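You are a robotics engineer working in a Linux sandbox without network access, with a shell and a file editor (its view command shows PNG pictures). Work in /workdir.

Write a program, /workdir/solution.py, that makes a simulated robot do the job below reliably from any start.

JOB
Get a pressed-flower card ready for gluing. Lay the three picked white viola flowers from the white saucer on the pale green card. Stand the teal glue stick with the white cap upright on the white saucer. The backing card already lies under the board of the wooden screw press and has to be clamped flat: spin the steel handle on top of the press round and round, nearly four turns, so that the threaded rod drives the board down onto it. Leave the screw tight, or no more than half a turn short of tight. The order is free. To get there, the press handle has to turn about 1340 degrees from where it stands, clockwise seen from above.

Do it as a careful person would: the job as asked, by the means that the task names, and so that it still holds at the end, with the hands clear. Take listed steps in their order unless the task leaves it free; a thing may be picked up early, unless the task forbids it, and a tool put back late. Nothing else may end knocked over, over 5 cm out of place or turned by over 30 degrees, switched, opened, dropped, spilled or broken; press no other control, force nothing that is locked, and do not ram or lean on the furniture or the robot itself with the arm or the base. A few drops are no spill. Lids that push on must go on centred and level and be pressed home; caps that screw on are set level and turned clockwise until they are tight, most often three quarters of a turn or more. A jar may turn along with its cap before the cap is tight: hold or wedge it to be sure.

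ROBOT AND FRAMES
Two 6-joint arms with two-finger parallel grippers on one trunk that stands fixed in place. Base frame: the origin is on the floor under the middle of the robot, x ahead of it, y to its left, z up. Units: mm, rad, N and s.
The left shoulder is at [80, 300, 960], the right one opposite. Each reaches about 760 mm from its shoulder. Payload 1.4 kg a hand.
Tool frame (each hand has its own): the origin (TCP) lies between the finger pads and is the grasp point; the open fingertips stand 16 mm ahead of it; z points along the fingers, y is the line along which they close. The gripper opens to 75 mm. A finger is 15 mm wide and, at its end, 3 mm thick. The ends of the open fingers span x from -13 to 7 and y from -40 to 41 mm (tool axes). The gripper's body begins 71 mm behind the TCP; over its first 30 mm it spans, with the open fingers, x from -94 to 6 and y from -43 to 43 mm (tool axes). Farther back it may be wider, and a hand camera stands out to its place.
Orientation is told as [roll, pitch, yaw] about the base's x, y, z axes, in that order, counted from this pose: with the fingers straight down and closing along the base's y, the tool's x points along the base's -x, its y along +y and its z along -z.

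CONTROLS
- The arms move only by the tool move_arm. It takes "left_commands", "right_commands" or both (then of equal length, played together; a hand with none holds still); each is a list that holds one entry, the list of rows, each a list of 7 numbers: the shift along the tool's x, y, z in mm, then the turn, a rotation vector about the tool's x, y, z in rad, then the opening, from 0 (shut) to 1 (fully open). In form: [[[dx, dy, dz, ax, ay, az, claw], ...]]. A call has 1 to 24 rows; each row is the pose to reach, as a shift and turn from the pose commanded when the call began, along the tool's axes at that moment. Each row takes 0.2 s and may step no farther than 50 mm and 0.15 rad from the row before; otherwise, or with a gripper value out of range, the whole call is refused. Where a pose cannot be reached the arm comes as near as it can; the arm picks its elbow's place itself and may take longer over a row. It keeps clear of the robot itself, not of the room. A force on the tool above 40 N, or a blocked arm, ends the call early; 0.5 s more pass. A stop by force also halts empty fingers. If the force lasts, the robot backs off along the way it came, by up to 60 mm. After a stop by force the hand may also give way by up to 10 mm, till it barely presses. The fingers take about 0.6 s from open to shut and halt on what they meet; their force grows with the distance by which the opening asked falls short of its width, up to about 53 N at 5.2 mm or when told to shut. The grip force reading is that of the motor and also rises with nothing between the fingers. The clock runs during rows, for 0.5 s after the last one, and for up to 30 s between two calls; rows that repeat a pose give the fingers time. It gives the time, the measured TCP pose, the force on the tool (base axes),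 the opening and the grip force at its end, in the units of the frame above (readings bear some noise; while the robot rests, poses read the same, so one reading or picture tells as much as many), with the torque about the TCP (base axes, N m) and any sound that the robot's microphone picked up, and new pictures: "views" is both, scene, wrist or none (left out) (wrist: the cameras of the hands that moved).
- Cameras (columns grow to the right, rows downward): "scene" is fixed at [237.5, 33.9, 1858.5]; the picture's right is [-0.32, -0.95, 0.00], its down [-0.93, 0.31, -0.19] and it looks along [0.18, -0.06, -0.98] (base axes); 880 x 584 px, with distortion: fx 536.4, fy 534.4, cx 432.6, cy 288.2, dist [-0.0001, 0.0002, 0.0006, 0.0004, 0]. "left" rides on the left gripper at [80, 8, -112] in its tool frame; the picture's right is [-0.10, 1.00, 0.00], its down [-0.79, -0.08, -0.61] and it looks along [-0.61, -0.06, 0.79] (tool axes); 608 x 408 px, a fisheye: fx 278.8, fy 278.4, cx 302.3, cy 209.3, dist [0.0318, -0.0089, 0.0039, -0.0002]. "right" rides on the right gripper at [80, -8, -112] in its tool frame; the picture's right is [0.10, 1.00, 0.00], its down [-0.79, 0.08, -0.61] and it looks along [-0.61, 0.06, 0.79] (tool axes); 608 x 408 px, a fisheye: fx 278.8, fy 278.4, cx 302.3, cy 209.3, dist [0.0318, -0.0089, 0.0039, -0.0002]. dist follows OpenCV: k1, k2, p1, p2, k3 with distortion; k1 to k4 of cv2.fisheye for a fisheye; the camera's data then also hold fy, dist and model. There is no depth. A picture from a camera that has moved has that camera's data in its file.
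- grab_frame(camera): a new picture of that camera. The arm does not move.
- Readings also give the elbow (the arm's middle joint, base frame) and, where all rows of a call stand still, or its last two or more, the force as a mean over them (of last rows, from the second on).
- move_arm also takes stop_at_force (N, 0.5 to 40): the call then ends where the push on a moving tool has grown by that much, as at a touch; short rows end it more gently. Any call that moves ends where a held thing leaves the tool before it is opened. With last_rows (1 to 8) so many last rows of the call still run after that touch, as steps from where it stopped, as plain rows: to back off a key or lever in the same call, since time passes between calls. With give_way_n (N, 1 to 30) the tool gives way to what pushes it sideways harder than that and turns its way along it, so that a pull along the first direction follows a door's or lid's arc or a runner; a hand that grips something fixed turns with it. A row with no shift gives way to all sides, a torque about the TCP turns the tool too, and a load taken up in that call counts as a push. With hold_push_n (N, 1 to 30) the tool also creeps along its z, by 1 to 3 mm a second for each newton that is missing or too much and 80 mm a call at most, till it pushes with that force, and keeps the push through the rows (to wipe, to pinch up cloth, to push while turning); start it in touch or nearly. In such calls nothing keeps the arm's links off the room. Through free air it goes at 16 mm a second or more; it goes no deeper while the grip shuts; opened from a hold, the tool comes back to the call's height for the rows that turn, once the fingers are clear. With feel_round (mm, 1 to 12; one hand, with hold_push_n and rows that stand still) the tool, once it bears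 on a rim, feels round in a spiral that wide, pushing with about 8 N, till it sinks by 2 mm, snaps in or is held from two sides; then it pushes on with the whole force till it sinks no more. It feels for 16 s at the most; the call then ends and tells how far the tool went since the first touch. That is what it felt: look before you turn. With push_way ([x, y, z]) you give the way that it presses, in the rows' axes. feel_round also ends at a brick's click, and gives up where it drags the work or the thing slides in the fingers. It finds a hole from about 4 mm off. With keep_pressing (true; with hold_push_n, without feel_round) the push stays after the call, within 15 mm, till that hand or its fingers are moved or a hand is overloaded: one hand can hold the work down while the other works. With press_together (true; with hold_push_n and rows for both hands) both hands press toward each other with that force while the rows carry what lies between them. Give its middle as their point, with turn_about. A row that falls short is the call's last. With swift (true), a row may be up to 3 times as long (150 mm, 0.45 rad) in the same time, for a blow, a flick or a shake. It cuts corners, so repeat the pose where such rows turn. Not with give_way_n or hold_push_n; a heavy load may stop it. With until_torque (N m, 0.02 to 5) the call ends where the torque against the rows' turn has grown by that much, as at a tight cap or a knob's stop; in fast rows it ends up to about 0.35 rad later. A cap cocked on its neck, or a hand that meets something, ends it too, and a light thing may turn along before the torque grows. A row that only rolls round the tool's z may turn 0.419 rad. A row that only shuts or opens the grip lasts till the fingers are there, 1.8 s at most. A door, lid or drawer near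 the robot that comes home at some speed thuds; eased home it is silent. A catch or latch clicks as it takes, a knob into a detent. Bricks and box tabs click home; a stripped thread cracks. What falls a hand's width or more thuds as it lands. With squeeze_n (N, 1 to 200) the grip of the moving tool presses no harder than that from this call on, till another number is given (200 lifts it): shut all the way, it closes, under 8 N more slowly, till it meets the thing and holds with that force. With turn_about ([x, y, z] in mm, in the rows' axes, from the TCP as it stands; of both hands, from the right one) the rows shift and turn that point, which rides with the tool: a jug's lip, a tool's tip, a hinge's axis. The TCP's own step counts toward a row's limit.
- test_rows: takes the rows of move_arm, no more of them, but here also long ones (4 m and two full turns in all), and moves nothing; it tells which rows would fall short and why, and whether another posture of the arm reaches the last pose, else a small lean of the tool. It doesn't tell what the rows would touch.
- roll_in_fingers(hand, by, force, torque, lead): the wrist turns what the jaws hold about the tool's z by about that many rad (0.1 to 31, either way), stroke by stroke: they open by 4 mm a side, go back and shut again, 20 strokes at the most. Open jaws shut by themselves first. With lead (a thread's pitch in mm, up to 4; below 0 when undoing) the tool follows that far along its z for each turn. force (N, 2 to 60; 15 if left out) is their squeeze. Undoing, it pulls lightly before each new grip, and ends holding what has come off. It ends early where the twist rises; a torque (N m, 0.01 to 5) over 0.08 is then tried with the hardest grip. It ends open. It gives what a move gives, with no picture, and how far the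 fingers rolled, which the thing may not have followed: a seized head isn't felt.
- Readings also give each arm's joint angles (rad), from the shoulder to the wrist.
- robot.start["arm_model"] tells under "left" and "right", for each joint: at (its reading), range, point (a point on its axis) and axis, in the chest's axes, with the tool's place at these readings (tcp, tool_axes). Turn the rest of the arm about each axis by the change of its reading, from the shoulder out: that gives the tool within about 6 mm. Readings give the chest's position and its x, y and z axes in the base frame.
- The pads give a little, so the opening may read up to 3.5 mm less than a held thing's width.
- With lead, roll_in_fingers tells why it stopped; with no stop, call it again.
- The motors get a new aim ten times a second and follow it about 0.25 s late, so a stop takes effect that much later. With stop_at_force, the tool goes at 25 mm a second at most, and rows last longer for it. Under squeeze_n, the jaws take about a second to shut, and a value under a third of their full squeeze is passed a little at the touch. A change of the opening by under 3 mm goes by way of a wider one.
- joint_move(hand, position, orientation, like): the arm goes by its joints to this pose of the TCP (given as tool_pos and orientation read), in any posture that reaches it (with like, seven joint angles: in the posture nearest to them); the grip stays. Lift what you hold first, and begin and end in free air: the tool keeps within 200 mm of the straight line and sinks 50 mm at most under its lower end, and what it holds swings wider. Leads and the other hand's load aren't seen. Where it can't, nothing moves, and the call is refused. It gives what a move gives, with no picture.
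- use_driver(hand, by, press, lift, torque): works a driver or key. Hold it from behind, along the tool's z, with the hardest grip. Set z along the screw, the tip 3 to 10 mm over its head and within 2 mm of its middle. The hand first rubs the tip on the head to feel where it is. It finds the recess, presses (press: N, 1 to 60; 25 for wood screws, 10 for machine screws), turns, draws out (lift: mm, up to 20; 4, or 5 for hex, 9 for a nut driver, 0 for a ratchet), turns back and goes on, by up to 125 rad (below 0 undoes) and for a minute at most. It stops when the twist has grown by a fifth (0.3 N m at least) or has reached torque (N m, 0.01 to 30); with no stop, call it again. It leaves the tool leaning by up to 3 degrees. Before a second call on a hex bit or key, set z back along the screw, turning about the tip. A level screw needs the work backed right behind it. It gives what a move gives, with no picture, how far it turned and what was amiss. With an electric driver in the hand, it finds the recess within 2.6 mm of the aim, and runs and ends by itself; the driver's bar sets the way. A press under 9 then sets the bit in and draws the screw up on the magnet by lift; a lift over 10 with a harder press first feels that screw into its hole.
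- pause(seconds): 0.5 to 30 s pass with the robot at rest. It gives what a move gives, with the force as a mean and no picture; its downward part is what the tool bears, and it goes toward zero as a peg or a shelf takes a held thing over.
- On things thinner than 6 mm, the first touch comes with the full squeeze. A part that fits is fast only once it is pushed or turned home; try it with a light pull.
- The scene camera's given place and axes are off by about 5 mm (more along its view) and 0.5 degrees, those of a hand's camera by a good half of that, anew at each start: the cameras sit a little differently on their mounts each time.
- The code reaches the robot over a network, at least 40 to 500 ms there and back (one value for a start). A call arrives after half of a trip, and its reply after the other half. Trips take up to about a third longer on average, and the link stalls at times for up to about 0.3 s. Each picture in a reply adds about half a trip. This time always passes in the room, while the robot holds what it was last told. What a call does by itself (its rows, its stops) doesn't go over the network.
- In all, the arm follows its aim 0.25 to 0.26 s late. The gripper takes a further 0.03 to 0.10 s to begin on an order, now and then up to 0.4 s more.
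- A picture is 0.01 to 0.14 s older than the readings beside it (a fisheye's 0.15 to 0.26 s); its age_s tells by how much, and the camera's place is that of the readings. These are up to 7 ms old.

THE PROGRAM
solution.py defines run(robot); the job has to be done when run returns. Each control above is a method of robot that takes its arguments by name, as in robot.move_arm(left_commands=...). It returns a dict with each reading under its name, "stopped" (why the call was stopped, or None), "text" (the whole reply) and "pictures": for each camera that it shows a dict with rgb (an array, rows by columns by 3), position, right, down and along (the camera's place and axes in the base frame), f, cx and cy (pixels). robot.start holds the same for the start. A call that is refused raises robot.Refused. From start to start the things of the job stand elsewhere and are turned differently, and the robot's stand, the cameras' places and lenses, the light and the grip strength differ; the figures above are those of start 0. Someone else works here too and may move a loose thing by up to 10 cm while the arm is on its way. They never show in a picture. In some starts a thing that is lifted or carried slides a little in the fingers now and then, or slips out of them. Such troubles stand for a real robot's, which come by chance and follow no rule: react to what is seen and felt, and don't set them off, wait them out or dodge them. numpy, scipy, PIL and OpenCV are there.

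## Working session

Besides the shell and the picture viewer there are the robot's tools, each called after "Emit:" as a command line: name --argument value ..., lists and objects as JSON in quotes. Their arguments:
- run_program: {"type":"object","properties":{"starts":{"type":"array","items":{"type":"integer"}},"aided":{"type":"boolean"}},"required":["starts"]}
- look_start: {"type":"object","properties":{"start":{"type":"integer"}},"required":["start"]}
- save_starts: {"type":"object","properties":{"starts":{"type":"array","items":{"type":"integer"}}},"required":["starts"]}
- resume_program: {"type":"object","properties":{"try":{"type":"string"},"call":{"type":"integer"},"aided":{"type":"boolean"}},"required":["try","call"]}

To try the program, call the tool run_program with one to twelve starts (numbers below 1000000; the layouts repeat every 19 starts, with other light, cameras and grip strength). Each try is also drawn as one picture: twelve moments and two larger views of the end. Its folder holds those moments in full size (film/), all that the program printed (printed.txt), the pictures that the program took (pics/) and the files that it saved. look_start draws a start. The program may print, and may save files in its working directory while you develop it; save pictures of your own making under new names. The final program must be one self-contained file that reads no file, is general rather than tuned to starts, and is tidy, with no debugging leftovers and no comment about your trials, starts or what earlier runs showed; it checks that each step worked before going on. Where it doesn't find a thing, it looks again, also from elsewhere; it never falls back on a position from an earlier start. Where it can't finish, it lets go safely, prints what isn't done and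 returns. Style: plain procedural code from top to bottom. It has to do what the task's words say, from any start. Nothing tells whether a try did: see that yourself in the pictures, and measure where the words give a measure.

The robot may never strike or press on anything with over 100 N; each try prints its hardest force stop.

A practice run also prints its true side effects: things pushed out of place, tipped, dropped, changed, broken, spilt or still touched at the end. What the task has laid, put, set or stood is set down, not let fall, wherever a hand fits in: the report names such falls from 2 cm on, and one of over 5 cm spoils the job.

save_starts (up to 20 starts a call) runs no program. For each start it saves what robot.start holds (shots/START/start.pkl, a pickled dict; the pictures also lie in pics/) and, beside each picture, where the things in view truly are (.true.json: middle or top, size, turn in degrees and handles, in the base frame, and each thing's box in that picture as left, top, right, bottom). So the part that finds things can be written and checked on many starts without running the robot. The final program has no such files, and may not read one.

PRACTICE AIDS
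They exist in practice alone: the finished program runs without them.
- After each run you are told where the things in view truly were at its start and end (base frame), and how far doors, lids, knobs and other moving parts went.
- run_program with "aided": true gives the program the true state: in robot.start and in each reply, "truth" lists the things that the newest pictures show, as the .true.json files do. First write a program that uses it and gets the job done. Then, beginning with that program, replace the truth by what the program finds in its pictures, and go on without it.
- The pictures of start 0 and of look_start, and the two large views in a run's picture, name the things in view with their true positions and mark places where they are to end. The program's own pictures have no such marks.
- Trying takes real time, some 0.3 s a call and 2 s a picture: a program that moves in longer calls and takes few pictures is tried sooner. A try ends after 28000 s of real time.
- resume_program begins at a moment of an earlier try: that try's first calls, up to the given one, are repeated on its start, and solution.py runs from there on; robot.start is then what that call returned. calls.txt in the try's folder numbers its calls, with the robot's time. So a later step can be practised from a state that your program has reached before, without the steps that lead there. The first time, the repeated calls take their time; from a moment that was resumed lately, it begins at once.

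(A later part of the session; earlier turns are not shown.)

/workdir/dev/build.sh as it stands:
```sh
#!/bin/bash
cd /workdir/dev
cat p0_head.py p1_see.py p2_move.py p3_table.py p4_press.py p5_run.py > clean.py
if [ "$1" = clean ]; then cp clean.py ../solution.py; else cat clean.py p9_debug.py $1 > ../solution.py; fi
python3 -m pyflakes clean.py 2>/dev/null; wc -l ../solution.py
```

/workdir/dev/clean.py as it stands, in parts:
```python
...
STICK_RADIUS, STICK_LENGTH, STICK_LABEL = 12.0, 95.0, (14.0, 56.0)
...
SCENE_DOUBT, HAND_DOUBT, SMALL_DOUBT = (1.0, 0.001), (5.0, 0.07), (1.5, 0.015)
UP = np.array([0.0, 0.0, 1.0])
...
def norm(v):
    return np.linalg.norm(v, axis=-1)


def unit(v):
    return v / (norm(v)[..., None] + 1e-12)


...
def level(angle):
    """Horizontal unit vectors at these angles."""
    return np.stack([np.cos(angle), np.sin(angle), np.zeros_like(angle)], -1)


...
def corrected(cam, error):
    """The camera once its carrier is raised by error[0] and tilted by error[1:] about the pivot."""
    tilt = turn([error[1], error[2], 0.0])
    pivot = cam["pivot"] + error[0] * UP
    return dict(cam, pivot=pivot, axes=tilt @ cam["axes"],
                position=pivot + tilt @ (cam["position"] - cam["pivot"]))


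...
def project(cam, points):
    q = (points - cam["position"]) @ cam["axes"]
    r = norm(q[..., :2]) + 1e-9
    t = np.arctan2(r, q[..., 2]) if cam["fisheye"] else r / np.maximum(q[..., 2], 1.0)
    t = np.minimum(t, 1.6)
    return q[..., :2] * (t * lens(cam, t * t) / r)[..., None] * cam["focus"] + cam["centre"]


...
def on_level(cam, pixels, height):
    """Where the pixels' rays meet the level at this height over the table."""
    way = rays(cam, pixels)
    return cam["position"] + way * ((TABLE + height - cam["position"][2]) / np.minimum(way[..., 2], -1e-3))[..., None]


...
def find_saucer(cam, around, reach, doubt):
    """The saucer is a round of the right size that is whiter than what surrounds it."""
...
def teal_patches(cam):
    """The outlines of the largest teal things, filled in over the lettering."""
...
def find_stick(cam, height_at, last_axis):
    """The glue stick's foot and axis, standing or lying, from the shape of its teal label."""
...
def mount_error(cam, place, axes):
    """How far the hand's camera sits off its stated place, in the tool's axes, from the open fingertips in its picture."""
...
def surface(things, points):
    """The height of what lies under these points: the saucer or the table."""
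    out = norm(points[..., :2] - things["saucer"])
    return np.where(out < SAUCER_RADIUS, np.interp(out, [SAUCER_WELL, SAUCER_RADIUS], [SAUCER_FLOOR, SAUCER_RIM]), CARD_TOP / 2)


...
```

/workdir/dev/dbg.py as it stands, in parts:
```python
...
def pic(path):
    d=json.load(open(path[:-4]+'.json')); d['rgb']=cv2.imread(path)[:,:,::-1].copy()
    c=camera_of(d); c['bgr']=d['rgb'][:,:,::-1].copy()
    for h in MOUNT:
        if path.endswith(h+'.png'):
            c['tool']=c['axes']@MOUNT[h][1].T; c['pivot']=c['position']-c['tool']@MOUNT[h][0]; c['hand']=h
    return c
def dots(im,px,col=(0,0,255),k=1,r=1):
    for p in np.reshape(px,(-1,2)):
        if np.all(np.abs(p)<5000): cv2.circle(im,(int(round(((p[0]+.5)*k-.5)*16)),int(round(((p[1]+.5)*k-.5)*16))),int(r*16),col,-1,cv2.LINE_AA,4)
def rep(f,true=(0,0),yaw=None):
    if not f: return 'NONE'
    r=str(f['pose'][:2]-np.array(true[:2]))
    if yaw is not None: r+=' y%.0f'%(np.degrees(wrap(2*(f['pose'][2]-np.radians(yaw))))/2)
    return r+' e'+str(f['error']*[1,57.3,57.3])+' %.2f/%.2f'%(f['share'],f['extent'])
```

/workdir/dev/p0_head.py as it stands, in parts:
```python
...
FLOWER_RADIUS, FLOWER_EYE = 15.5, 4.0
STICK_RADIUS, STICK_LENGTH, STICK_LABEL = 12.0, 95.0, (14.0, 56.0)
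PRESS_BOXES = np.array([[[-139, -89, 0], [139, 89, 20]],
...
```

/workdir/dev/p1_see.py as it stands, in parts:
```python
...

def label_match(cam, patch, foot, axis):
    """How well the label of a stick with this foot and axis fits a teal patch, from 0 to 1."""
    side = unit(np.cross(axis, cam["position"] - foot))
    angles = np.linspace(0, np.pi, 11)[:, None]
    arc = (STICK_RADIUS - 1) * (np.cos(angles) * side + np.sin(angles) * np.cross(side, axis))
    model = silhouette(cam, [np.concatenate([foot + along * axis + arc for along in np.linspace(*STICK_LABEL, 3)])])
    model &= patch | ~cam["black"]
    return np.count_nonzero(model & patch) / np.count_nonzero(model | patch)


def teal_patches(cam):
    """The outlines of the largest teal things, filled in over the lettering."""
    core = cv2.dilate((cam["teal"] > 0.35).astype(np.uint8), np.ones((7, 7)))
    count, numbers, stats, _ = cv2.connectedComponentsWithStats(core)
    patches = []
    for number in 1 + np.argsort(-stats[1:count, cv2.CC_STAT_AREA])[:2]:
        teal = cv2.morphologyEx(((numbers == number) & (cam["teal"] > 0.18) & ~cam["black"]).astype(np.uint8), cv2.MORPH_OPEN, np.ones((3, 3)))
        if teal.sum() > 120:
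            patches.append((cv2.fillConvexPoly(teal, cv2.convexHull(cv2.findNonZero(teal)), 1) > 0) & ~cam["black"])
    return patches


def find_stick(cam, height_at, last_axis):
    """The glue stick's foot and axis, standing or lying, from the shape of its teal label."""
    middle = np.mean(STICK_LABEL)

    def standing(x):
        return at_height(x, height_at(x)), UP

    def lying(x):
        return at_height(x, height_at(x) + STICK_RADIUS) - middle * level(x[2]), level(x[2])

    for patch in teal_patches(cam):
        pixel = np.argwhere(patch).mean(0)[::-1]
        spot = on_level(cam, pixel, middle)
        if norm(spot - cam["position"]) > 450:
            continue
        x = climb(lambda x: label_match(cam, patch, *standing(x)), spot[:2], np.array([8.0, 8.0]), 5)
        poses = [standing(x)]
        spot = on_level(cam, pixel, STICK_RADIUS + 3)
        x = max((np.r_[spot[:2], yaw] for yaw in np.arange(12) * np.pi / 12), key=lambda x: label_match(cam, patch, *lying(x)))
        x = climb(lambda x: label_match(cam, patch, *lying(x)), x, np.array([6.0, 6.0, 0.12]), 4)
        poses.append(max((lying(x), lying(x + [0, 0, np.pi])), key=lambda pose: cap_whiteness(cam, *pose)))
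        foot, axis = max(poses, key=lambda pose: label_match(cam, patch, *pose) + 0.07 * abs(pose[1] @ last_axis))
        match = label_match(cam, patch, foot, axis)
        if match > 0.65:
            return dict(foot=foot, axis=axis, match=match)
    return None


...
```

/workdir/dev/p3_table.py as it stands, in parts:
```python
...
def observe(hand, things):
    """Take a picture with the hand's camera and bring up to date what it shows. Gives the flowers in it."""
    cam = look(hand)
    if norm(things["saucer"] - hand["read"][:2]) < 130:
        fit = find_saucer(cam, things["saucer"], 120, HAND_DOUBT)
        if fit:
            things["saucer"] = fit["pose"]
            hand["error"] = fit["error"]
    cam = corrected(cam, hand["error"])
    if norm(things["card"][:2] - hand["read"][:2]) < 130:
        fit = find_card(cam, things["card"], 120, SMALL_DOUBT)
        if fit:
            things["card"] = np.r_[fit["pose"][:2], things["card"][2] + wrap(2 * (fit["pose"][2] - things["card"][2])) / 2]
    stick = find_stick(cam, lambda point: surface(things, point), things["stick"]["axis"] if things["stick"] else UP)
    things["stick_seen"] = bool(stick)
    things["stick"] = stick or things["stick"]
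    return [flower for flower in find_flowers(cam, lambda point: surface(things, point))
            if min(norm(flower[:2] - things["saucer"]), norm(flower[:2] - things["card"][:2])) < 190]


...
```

View /tmp/m.png

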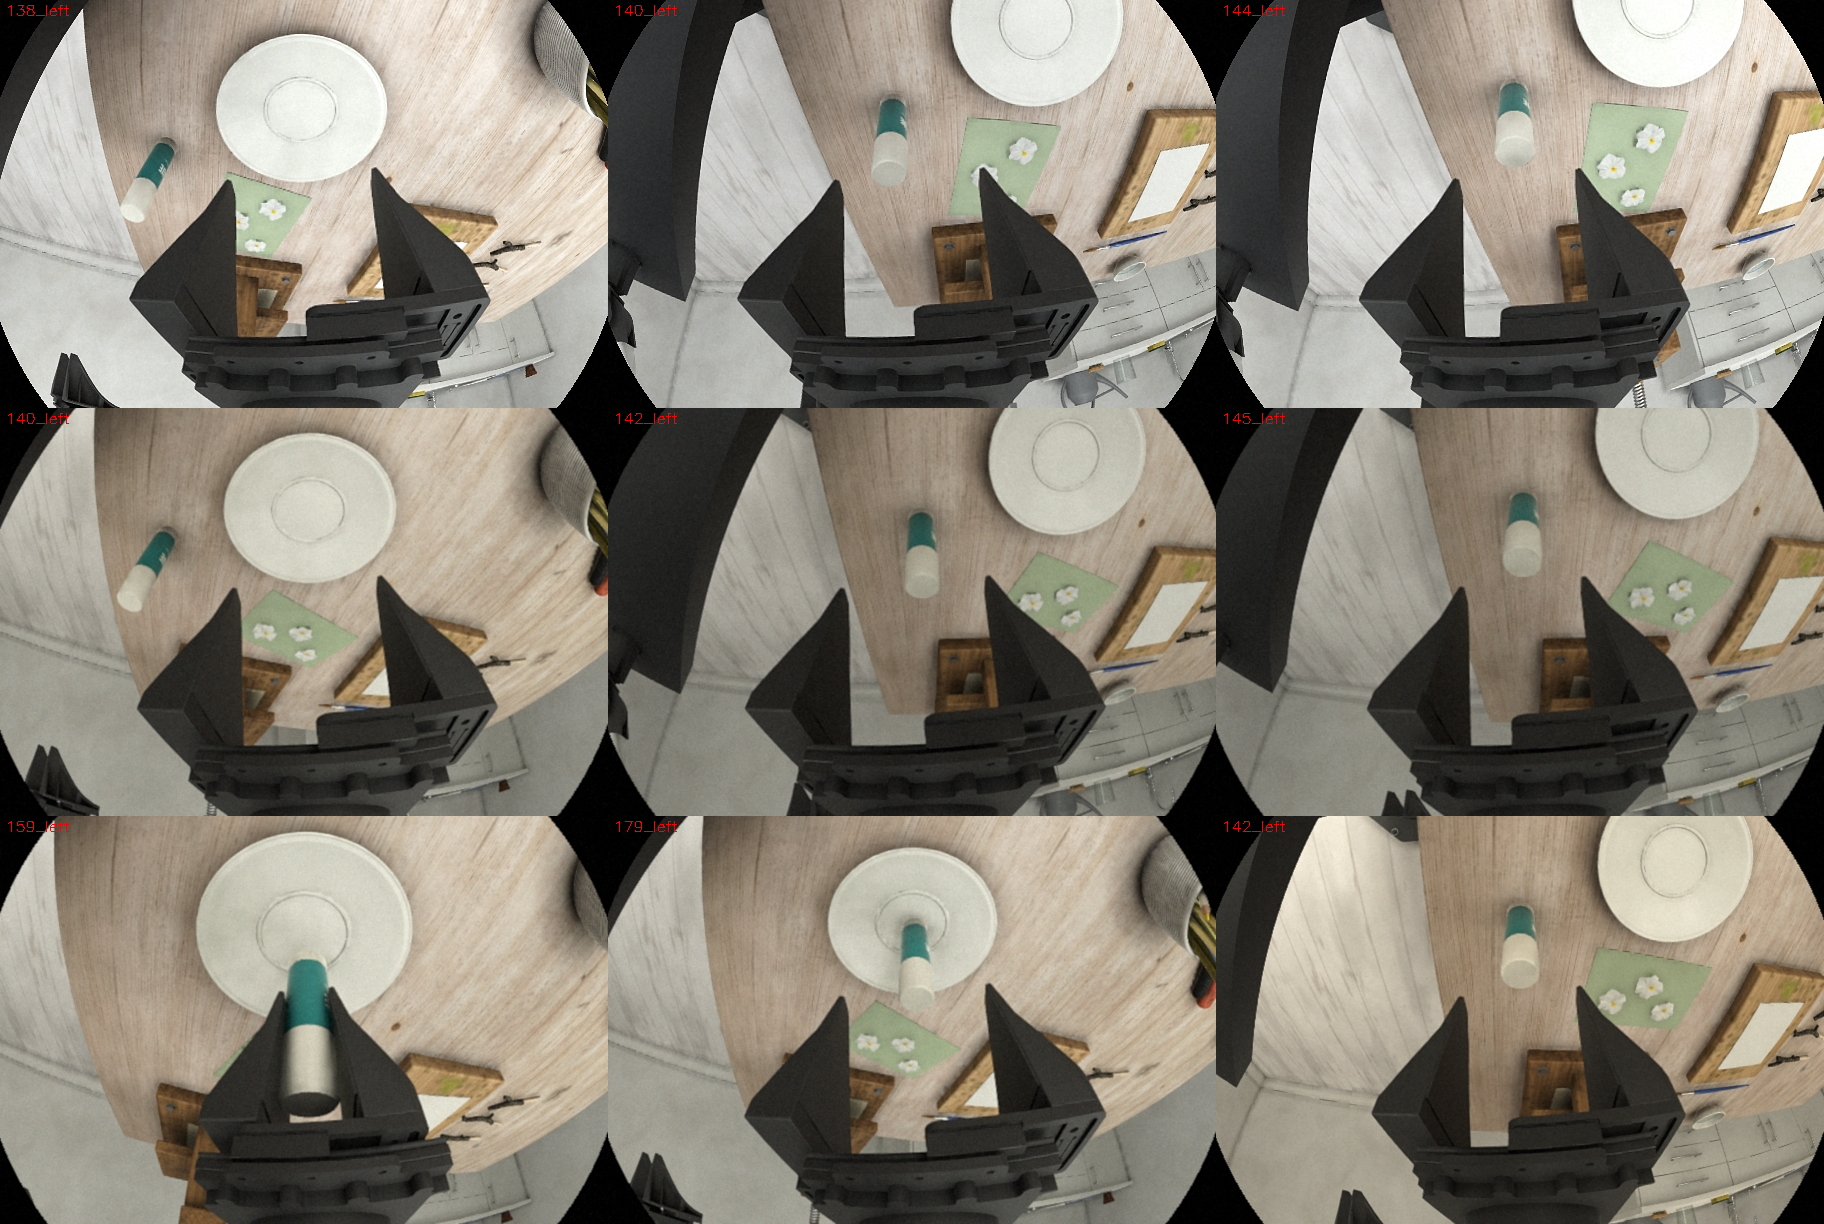

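```bash
cd /workdir/dev && cat > t20.py <<'E'
from dbg import *
ims=[]
for run,n,sau,mount in [('009_start3','138',(354,182),0),('009_start3','140',(354,182),0),('009_start3','144',(354,182),0),('009_start4','140',(356,190),0),('009_start4','142',(356,190),0),('009_start4','145',(356,190),0),('009_start2','138',(391,222),0),('009_start2','142',(391,222),0)]:
    c0=pic(f'../runs/{run}/pics/011_left.png'); m=mount_error(c0,c0['pivot'],c0['tool'])
    c=pic(f'../runs/{run}/pics/{n}_left.png'); c['position']=c['position']+c['tool']@m
    f=find_saucer(c,np.array(sau,float),120,HAND_DOUBT)
    print(run,n,m,rep(f))
    if not f: continue
    c=corrected(c,f['error'])
    st=find_stick(c,lambda p:0.5,UP); print('   ',st)
    P=teal_patches(c)[0]
    foot=st['foot'] if st else on_level(c,np.argwhere(P).mean(0)[::-1],35)-35*UP
    px=project(c,foot+40*UP).astype(int); k=4
    im=cv2.resize(c['bgr'],None,fx=k,fy=k,interpolation=cv2.INTER_CUBIC)
    for z in (0,14,56,95): dots(im,project(c,foot+z*UP+12*level(np.linspace(0,6.28,24))),(0,0,255),k,1)
    cs,_=cv2.findContours(cv2.resize(P.astype(np.uint8),None,fx=k,fy=k,interpolation=cv2.INTER_NEAREST),cv2.RETR_EXTERNAL,cv2.CHAIN_APPROX_NONE); cv2.drawContours(im,cs,-1,(0,255,255),1)
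    ims.append(im[(px[1]-55)*k:(px[1]+75)*k,(px[0]-45)*k:(px[0]+45)*k])
cv2.imwrite('/tmp/m.png',np.vstack([np.hstack(ims[:4]),np.hstack((ims[4:]+ims[:4])[:4])]))
E
python3 t20.py
```

```text
009_start3 138 [-1.9 -0.2  0.9] [353.7 182.5] e[-5.3  2.4  0.7] 1.00/0.93
    {'foot': array([317.7,  42.1, 760.5]), 'axis': array([0., 0., 1.]), 'match': np.float64(0.948237885462555)}
009_start3 140 [-1.9 -0.2  0.9] [345.  174.9] e[-3.6  1.8 -0.5] 1.00/0.51
    {'foot': array([307.6,  33.1, 760.5]), 'axis': array([0., 0., 1.]), 'match': np.float64(0.853)}
009_start3 144 [-1.9 -0.2  0.9] [342.1 174.2] e[-0.5  1.5  0.1] 1.00/0.42
    None
009_start4 140 [-1.5 -3.   1.2] [355.4 190.2] e[-1.2 -1.6 -4.2] 1.00/1.00
    {'foot': array([308.6,  54.6, 760.5]), 'axis': array([0., 0., 1.]), 'match': np.float64(0.9510117145899893)}
009_start4 142 [-1.5 -3.   1.2] [362.  189.7] e[-0.4 -3.5 -3. ] 1.00/0.60
    {'foot': array([314.1,  54.4, 760.5]), 'axis': array([0., 0., 1.]), 'match': np.float64(0.8482412060301507)}
009_start4 145 [-1.5 -3.   1.2] [359.9 191.8] e[-2.3 -3.  -2.3] 1.00/0.47
    {'foot': array([311.1,  58.5, 760.5]), 'axis': array([0., 0., 1.]), 'match': np.float64(0.7086693548387096)}
009_start2 138 [ 1.5 -1.4 -2.4] [391.5 221.5] e[-1.2 -2.  -2.6] 1.00/0.61
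    {'foot': array([346.2,  83. , 760.5]), 'axis': array([0., 0., 1.]), 'match': np.float64(0.8310740354535975)}
009_start2 142 [ 1.5 -1.4 -2.4] [392.  221.9] e[ 0.2 -2.3 -2.7] 1.00/0.55
    {'foot': array([345.5,  85.6, 760.5]), 'axis': array([0., 0., 1.]), 'match': np.float64(0.7210031347962382)}
```

View /tmp/m.png

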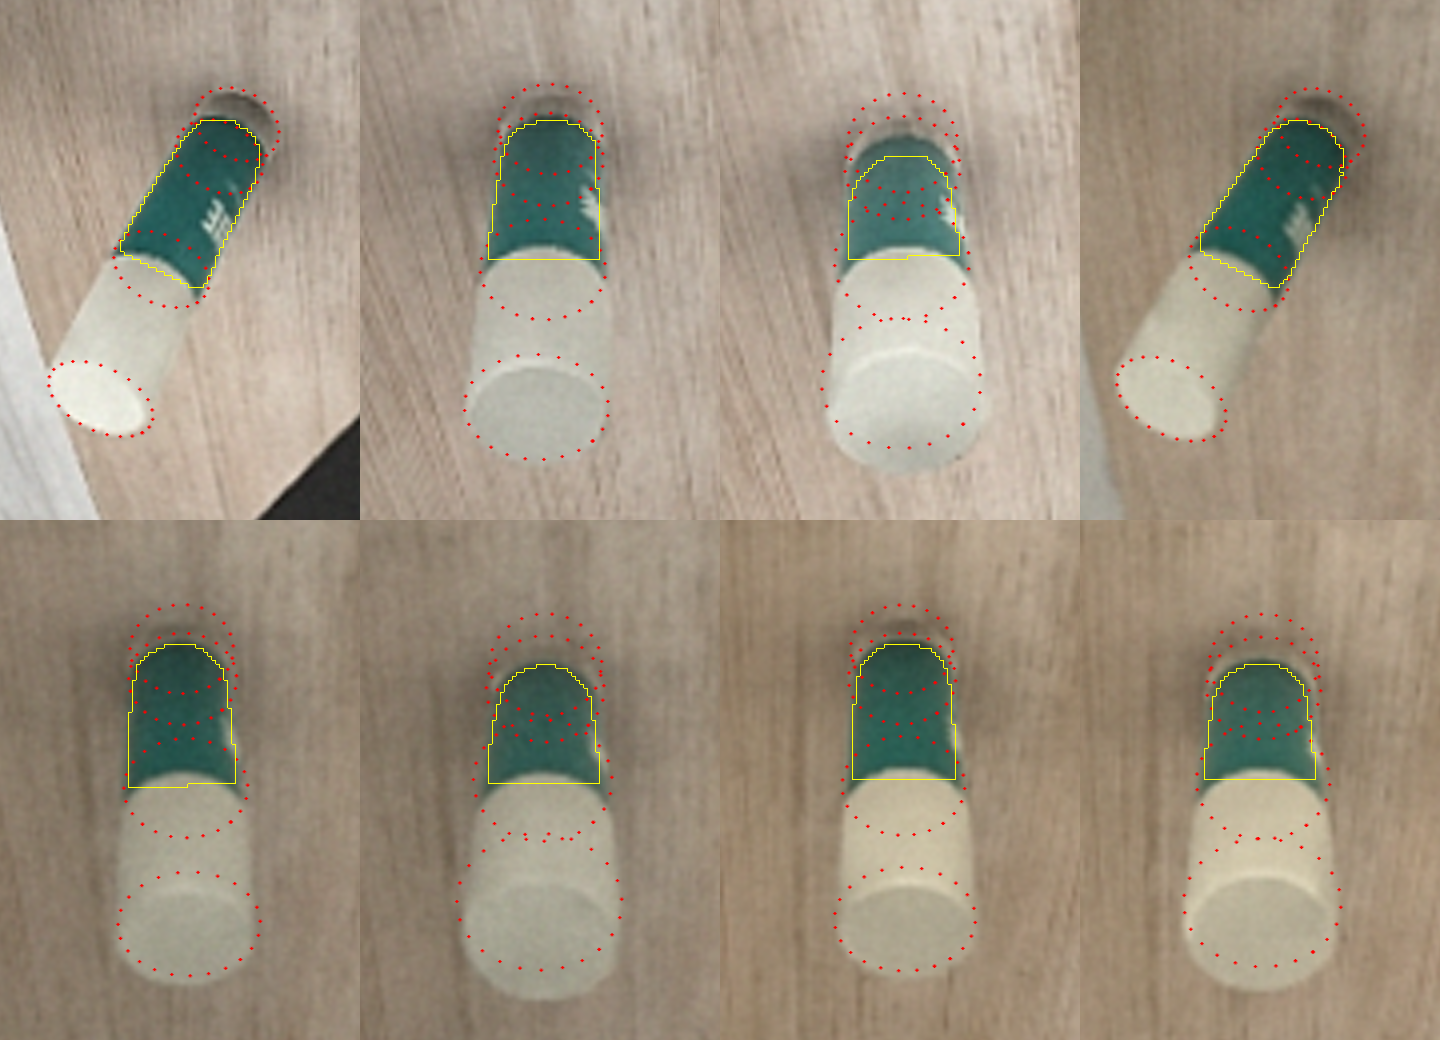

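```bash
cd /workdir/dev && python3 - <<'E'
p='/workdir/dev/p1_see.py'
s=open(p).read()
i=s.index('def label_match'); j=s.index('def find_stick')
s=s[:i]+'''def label_match(cam, patch, foot, axis):
    """How well the label of a stick with this foot and axis fits a teal patch, from 0 to 1."""
    teal, filled = patch
    side = unit(np.cross(axis, cam["position"] - foot))
    angles = np.linspace(0, np.pi, 11)[:, None]
    arc = np.cos(angles) * side + np.sin(angles) * np.cross(side, axis)
    edge = foot + np.r_[STICK_LABEL[0] * axis + (STICK_RADIUS - 1) * arc, STICK_LABEL[1] * axis + (STICK_RADIUS - 0.5) * arc[::-1]]
    model = cv2.fillPoly(np.zeros(teal.shape, np.uint8), [(project(cam, edge) * 16).astype(np.int32)], 1, cv2.LINE_8, 4) > 0
    return np.count_nonzero(model & filled) / np.count_nonzero(model & (filled | ~cam["black"]) | teal)


def teal_patches(cam):
    """The largest teal things, each as it is seen and filled in over the lettering."""
    tinted = cv2.morphologyEx(((cam["teal"] > 0.13) & ~cam["black"]).astype(np.uint8), cv2.MORPH_OPEN, np.ones((3, 3)))
    _, numbers = cv2.connectedComponents(cv2.dilate(tinted, np.ones((5, 5))))
    strong = np.bincount(numbers[(tinted > 0) & (cam["teal"] > 0.3)], minlength=1)
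    patches = []
    for number in np.argsort(-strong)[:2]:
        if strong[number] > 60:
            teal = tinted * (numbers == number)
            patches.append((teal > 0, cv2.fillConvexPoly(teal, cv2.convexHull(cv2.findNonZero(teal)), 1) > 0))
    return patches


'''+s[j:]
s=s.replace('pixel = np.argwhere(patch).mean(0)[::-1]','pixel = np.argwhere(patch[1]).mean(0)[::-1]')
open(p,'w').write(s)
p='/workdir/dev/p3_table.py'
s=open(p).read()
s=s.replace('if norm(things["saucer"] - hand["read"][:2]) < 130:','if norm(things["saucer"] - hand["read"][:2]) < 170:')
open(p,'w').write(s)
E
sed -i "s/P=teal_patches(c)\[0\]/P=teal_patches(c)[0][0]/" t20.py; python3 t20.py
```

```text
009_start3 138 [-1.9 -0.2  0.9] [353.7 182.5] e[-5.3  2.4  0.7] 1.00/0.93
    {'foot': array([317.7,  41.6, 760.5]), 'axis': array([0., 0., 1.]), 'match': np.float64(0.8291571753986332)}
009_start3 140 [-1.9 -0.2  0.9] [345.  174.9] e[-3.6  1.8 -0.5] 1.00/0.51
    {'foot': array([309.7,  30.6, 760.5]), 'axis': array([0., 0., 1.]), 'match': np.float64(0.8475967174677609)}
009_start3 144 [-1.9 -0.2  0.9] [342.1 174.2] e[-0.5  1.5  0.1] 1.00/0.42
    {'foot': array([306.9,  30.2, 760.5]), 'axis': array([0., 0., 1.]), 'match': np.float64(0.853494623655914)}
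009_start4 140 [-1.5 -3.   1.2] [355.4 190.2] e[-1.2 -1.6 -4.2] 1.00/1.00
    {'foot': array([309.8,  49.9, 760.5]), 'axis': array([0., 0., 1.]), 'match': np.float64(0.8213507625272332)}
009_start4 142 [-1.5 -3.   1.2] [362.  189.7] e[-0.4 -3.5 -3. ] 1.00/0.60
    {'foot': array([316.3,  51. , 760.5]), 'axis': array([0., 0., 1.]), 'match': np.float64(0.8233256351039261)}
009_start4 145 [-1.5 -3.   1.2] [359.9 191.8] e[-2.3 -3.  -2.3] 1.00/0.47
    {'foot': array([315.4,  53.3, 760.5]), 'axis': array([0., 0., 1.]), 'match': np.float64(0.8165137614678899)}
009_start2 138 [ 1.5 -1.4 -2.4] [391.5 221.5] e[-1.2 -2.  -2.6] 1.00/0.61
    {'foot': array([349.7,  80.1, 760.5]), 'axis': array([0., 0., 1.]), 'match': np.float64(0.8177458033573142)}
009_start2 142 [ 1.5 -1.4 -2.4] [392.  221.9] e[ 0.2 -2.3 -2.7] 1.00/0.55
    {'foot': array([350.2,  80.1, 760.5]), 'axis': array([0., 0., 1.]), 'match': np.float64(0.8398914518317503)}
```

View /tmp/m.png

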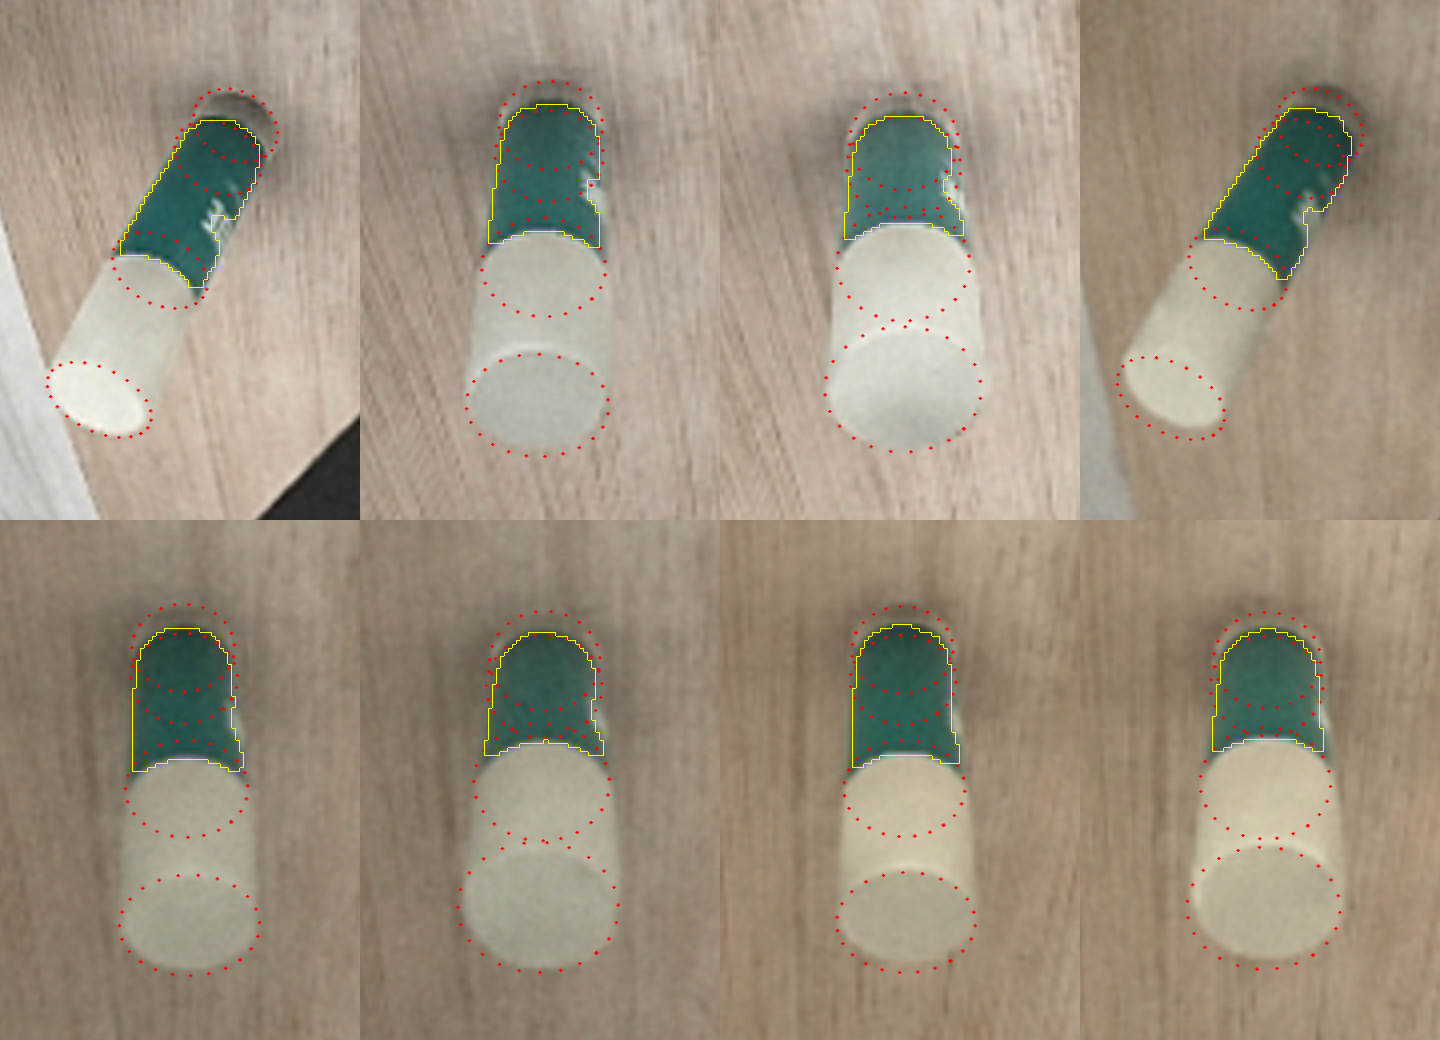

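```bash
cd /workdir/dev && cat > t21.py <<'E'
import dbg
from dbg import *
import re
cams=[]
for run,sau in [('009_start1',(425,183)),('009_start2',(391,222)),('009_start3',(354,182)),('009_start4',(356,190))]:
    fs=sorted(glob.glob(f'../runs/{run}/pics/*_left.png'))[1:]
    c0=pic(fs[0]); m=mount_error(c0,c0['pivot'],c0['tool'])
    for f in fs:
        c=pic(f); c['position']=c['position']+c['tool']@m
        if norm(c['pivot'][:2]-sau)>170: continue
        ft=find_saucer(c,np.array(sau,float),60,HAND_DOUBT)
        if ft: cams.append((f,corrected(c,ft['error']),ft['pose']))
src=open('p1_see.py').read(); src=src[src.index('def label_match'):src.index('def teal_patches')]
for lab,r0,r1 in [((14,56),1,.5),((12,56),1,.5),((12,55),1.5,1),((11,55),1.5,1.2),((12,55),1.2,1.2)]:
    dbg.STICK_LABEL=lab
    exec(src.replace('STICK_RADIUS - 1)',f'STICK_RADIUS - {r0})').replace('STICK_RADIUS - 0.5',f'STICK_RADIUS - {r1}'),dbg.__dict__)
    out=[]
    for f,c,sau in cams:
        st=dbg.find_stick(c,lambda p:surface(dict(saucer=sau),p),np.array([0.7,0,0.7]))
        out.append(0 if not st else st['match']*(1 if st['axis'][2]>.9 else -1))
    out=np.array(out); print(lab,r0,r1,np.median(out[out>0]).round(3),(out==0).sum(),(out<0).sum())
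print(' '.join('%s:%.2f'%(f[-19:-18]+'/'+f[-12:-9],o) for (f,_,_),o in zip(cams,out)))
E
python3 t21.py
```

```text
(14, 56) 1 0.5 0.823 8 4
(12, 56) 1 0.5 0.852 8 0
(12, 55) 1.5 1 0.834 8 1
(11, 55) 1.5 1.2 0.855 8 0
(12, 55) 1.2 1.2 0.847 8 0
1/011:0.86 1/016:0.85 1/020:0.00 1/060:0.84 1/064:0.82 1/103:0.83 1/107:0.83 1/144:0.85 1/146:0.85 1/150:0.86 1/163:0.00 1/183:0.83 1/188:0.83 2/011:0.84 2/016:0.83 2/020:0.00 2/056:0.84 2/060:0.85 2/097:0.84 2/101:0.88 2/136:0.85 2/138:0.85 2/142:0.89 2/156:0.00 2/176:0.80 2/180:0.80 3/011:0.85 3/016:0.86 3/020:0.00 3/055:0.84 3/059:0.80 3/099:0.85 3/103:0.98 3/138:0.85 3/140:0.86 3/144:0.89 3/149:0.88 3/153:0.89 3/158:0.86 3/162:0.89 3/167:0.87 3/171:0.89 3/184:0.00 3/203:0.83 3/207:0.83 4/011:0.83 4/016:0.84 4/020:0.00 4/056:0.84 4/060:0.83 4/099:0.84 4/103:0.98 4/140:0.85 4/142:0.85 4/145:0.87 4/159:0.00 4/179:0.82 4/183:0.82
```

```bash
cd /workdir/dev && cat > t22.py <<'E'
import dbg
from dbg import *
dbg.STICK_LABEL=(12,56)
ims=[]
for run,n,sau in [('009_start3','138',(354,182)),('009_start3','144',(354,182)),('009_start3','103',(354,182)),('009_start2','176',(391,222))]:
    c0=pic(f'../runs/{run}/pics/011_left.png'); m=mount_error(c0,c0['pivot'],c0['tool'])
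    c=pic(f'../runs/{run}/pics/{n}_left.png'); c['position']=c['position']+c['tool']@m
    f=find_saucer(c,np.array(sau,float),120,HAND_DOUBT); c=corrected(c,f['error'])
    st=dbg.find_stick(c,lambda p:surface(dict(saucer=f['pose']),p),UP); foot=st['foot']; axis=UP; cam=c
    teal,filled=teal_patches(c)[0]
    side = unit(np.cross(axis, cam["position"] - foot))
    angles = np.linspace(0, np.pi, 11)[:, None]
    arc = np.cos(angles) * side + np.sin(angles) * np.cross(side, axis)
    edge = foot + np.r_[12 * axis + (STICK_RADIUS - 1) * arc, 56 * axis + (STICK_RADIUS - 0.5) * arc[::-1]]
    model = cv2.fillPoly(np.zeros(teal.shape, np.uint8), [(project(cam, edge) * 16).astype(np.int32)], 1, cv2.LINE_8, 4) > 0
    im=np.stack([teal*255,filled*120,model*255],-1).astype(np.uint8)
    px=project(c,foot+35*UP).astype(int); px=np.maximum(px,40)
    print(st,teal.sum(),filled.sum(),model.sum(),(model&filled).sum())
    ims.append(cv2.resize(im[px[1]-40:px[1]+40,px[0]-30:px[0]+30],None,fx=5,fy=5,interpolation=cv2.INTER_NEAREST))
cv2.imwrite('/tmp/m.png',np.hstack(ims))
E
python3 t22.py
```

```text
{'foot': array([318.5,  39.1, 760.5]), 'axis': array([0., 0., 1.]), 'match': np.float64(0.8605174353205849)} 823 916 777 765
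{'foot': array([307.2,  29.3, 760.5]), 'axis': array([0., 0., 1.]), 'match': np.float64(0.8810160427807486)} 679 784 697 659
{'foot': array([316. ,  45.1, 760.5]), 'axis': array([0., 0., 1.]), 'match': np.float64(0.9704797047970479)} 496 530 1051 526
{'foot': array([400.1, 219.4, 766. ]), 'axis': array([0., 0., 1.]), 'match': np.float64(0.8211640211640212)} 924 1014 785 776
```

View /tmp/m.png

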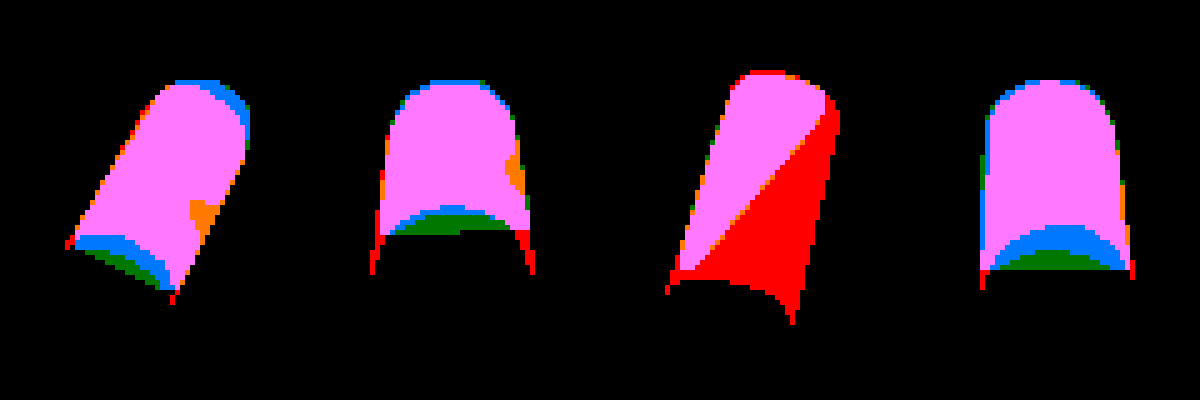

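```bash
cd /workdir/dev && sed -i 's/^for lab,r0,r1 in .*/for lab,r0,r1 in [((12,59),1,.5),((12,61),1,.5),((12,63),1,.5),((12,62),1,1),((12,62),0.6,0.6)]:/' t21.py && python3 t21.py
```

```text
(12, 59) 1 0.5 0.904 8 0
(12, 61) 1 0.5 0.931 8 0
(12, 63) 1 0.5 0.946 8 0
(12, 62) 1 1 0.949 8 0
(12, 62) 0.6 0.6 0.941 8 0
1/011:0.94 1/016:0.94 1/020:0.00 1/060:0.93 1/064:0.96 1/103:0.93 1/107:0.96 1/144:0.94 1/146:0.91 1/150:0.86 1/163:0.00 1/183:0.95 1/188:0.95 2/011:0.95 2/016:0.94 2/020:0.00 2/056:0.94 2/060:0.95 2/097:0.89 2/101:0.97 2/136:0.93 2/138:0.92 2/142:0.87 2/156:0.00 2/176:0.94 2/180:0.95 3/011:0.95 3/016:0.96 3/020:0.00 3/055:0.94 3/059:0.94 3/099:0.96 3/103:0.97 3/138:0.94 3/140:0.91 3/144:0.90 3/149:0.92 3/153:0.89 3/158:0.93 3/162:0.89 3/167:0.93 3/171:0.89 3/184:0.00 3/203:0.95 3/207:0.95 4/011:0.95 4/016:0.94 4/020:0.00 4/056:0.95 4/060:0.95 4/099:0.95 4/103:0.94 4/140:0.95 4/142:0.92 4/145:0.88 4/159:0.00 4/179:0.94 4/183:0.95
```

```bash
cd /workdir/dev && sed -i 's/STICK_LABEL = 12.0, 95.0, (14.0, 56.0)/STICK_LABEL = 12.0, 99.0, (12.0, 62.0)/' p0_head.py && python3 - <<'E'
p='/workdir/dev/p1_see.py'
s=open(p).read()
s=s.replace('''    arc = np.cos(angles) * side + np.sin(angles) * np.cross(side, axis)
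    edge = foot + np.r_[STICK_LABEL[0] * axis + (STICK_RADIUS - 1) * arc, STICK_LABEL[1] * axis + (STICK_RADIUS - 0.5) * arc[::-1]]
''','''    arc = (STICK_RADIUS - 1) * (np.cos(angles) * side + np.sin(angles) * np.cross(side, axis))
    edge = foot + np.r_[STICK_LABEL[0] * axis + arc, STICK_LABEL[1] * axis + arc[::-1]]
''')
open(p,'w').write(s)
E
sed -i 's/for z in (0,14,56,95)/for z in (0,62,99)/' t20.py; python3 t20.py | grep foot
```

```text
    {'foot': array([317.9,  42.5, 760.5]), 'axis': array([0., 0., 1.]), 'match': np.float64(0.9552572706935123)}
    {'foot': array([308.5,  32.1, 760.5]), 'axis': array([0., 0., 1.]), 'match': np.float64(0.9342105263157895)}
    {'foot': array([306.3,  30.9, 760.5]), 'axis': array([0., 0., 1.]), 'match': np.float64(0.9087546239210851)}
    {'foot': array([309.1,  52.7, 760.5]), 'axis': array([0., 0., 1.]), 'match': np.float64(0.9470899470899471)}
    {'foot': array([316. ,  52. , 760.5]), 'axis': array([0., 0., 1.]), 'match': np.float64(0.9262926292629263)}
    {'foot': array([315.4,  54. , 760.5]), 'axis': array([0., 0., 1.]), 'match': np.float64(0.9202988792029888)}
    {'foot': array([348.3,  81.9, 760.5]), 'axis': array([0., 0., 1.]), 'match': np.float64(0.9259259259259259)}
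    {'foot': array([349.4,  81.2, 760.5]), 'axis': array([0., 0., 1.]), 'match': np.float64(0.9021065675340768)}
```

View /tmp/m.png

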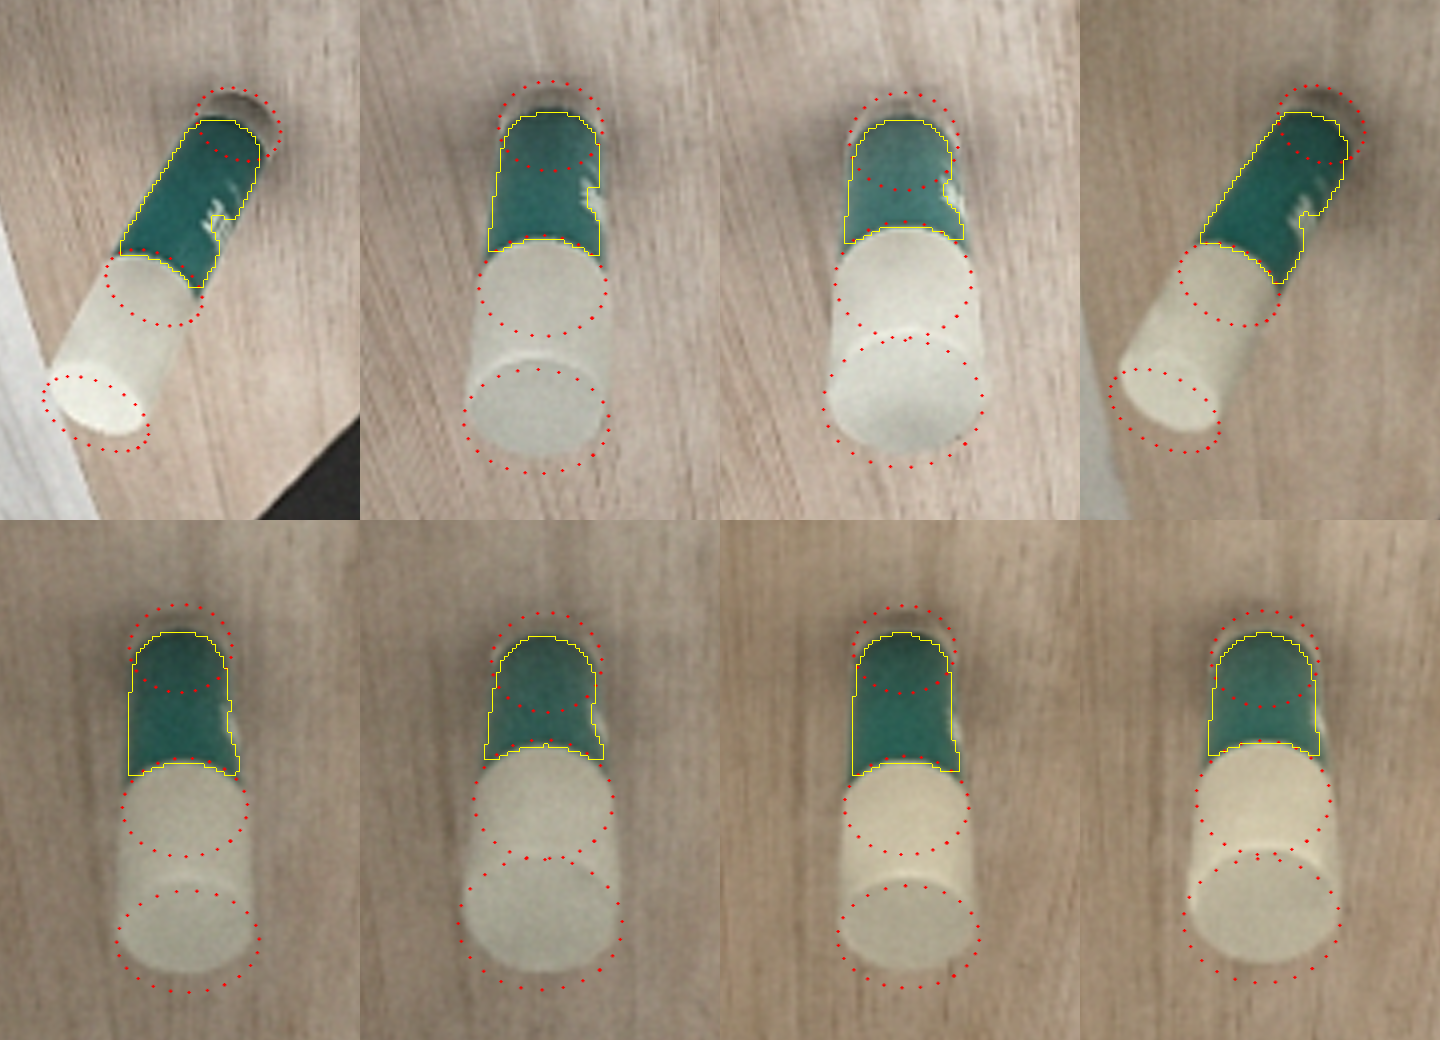

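```bash
cd /workdir/dev && sed -i 's/STICK_LABEL = 12.0, 99.0,/STICK_LABEL = 12.0, 95.0,/' p0_head.py && ./build.sh && cat > summ.sh <<'E'
#!/bin/bash
# one line per try: retries and odd events
for d in "$@"; do
 t=$d/trace.txt
 echo "$d: takeF $(grep -c 'take_flower True' $t)/$(grep -c 'take_flower' $t) takeS $(grep -c 'take_stick True' $t)/$(grep -c take_stick $t) strokes $(grep -c ' stroke ' $t) held $(grep -c ' stroke True' $t) pressNone $(grep -c 'refind_press None\|find_knob None' $t) saucerNone $(grep -c 'find_saucer None' $t) cardNone $(grep -c 'find_card None' $t) stop $(grep -c STOPPED $t) text $(grep -c TEXT $t) | $(tr '\n' ' ' < $d/printed.txt | cut -c1-200)"
 grep 'STOPPED\|TEXT' $t | cut -c1-260 | head -6
done
E
chmod +x summ.sh
```

```text
1162 ../solution.py
```

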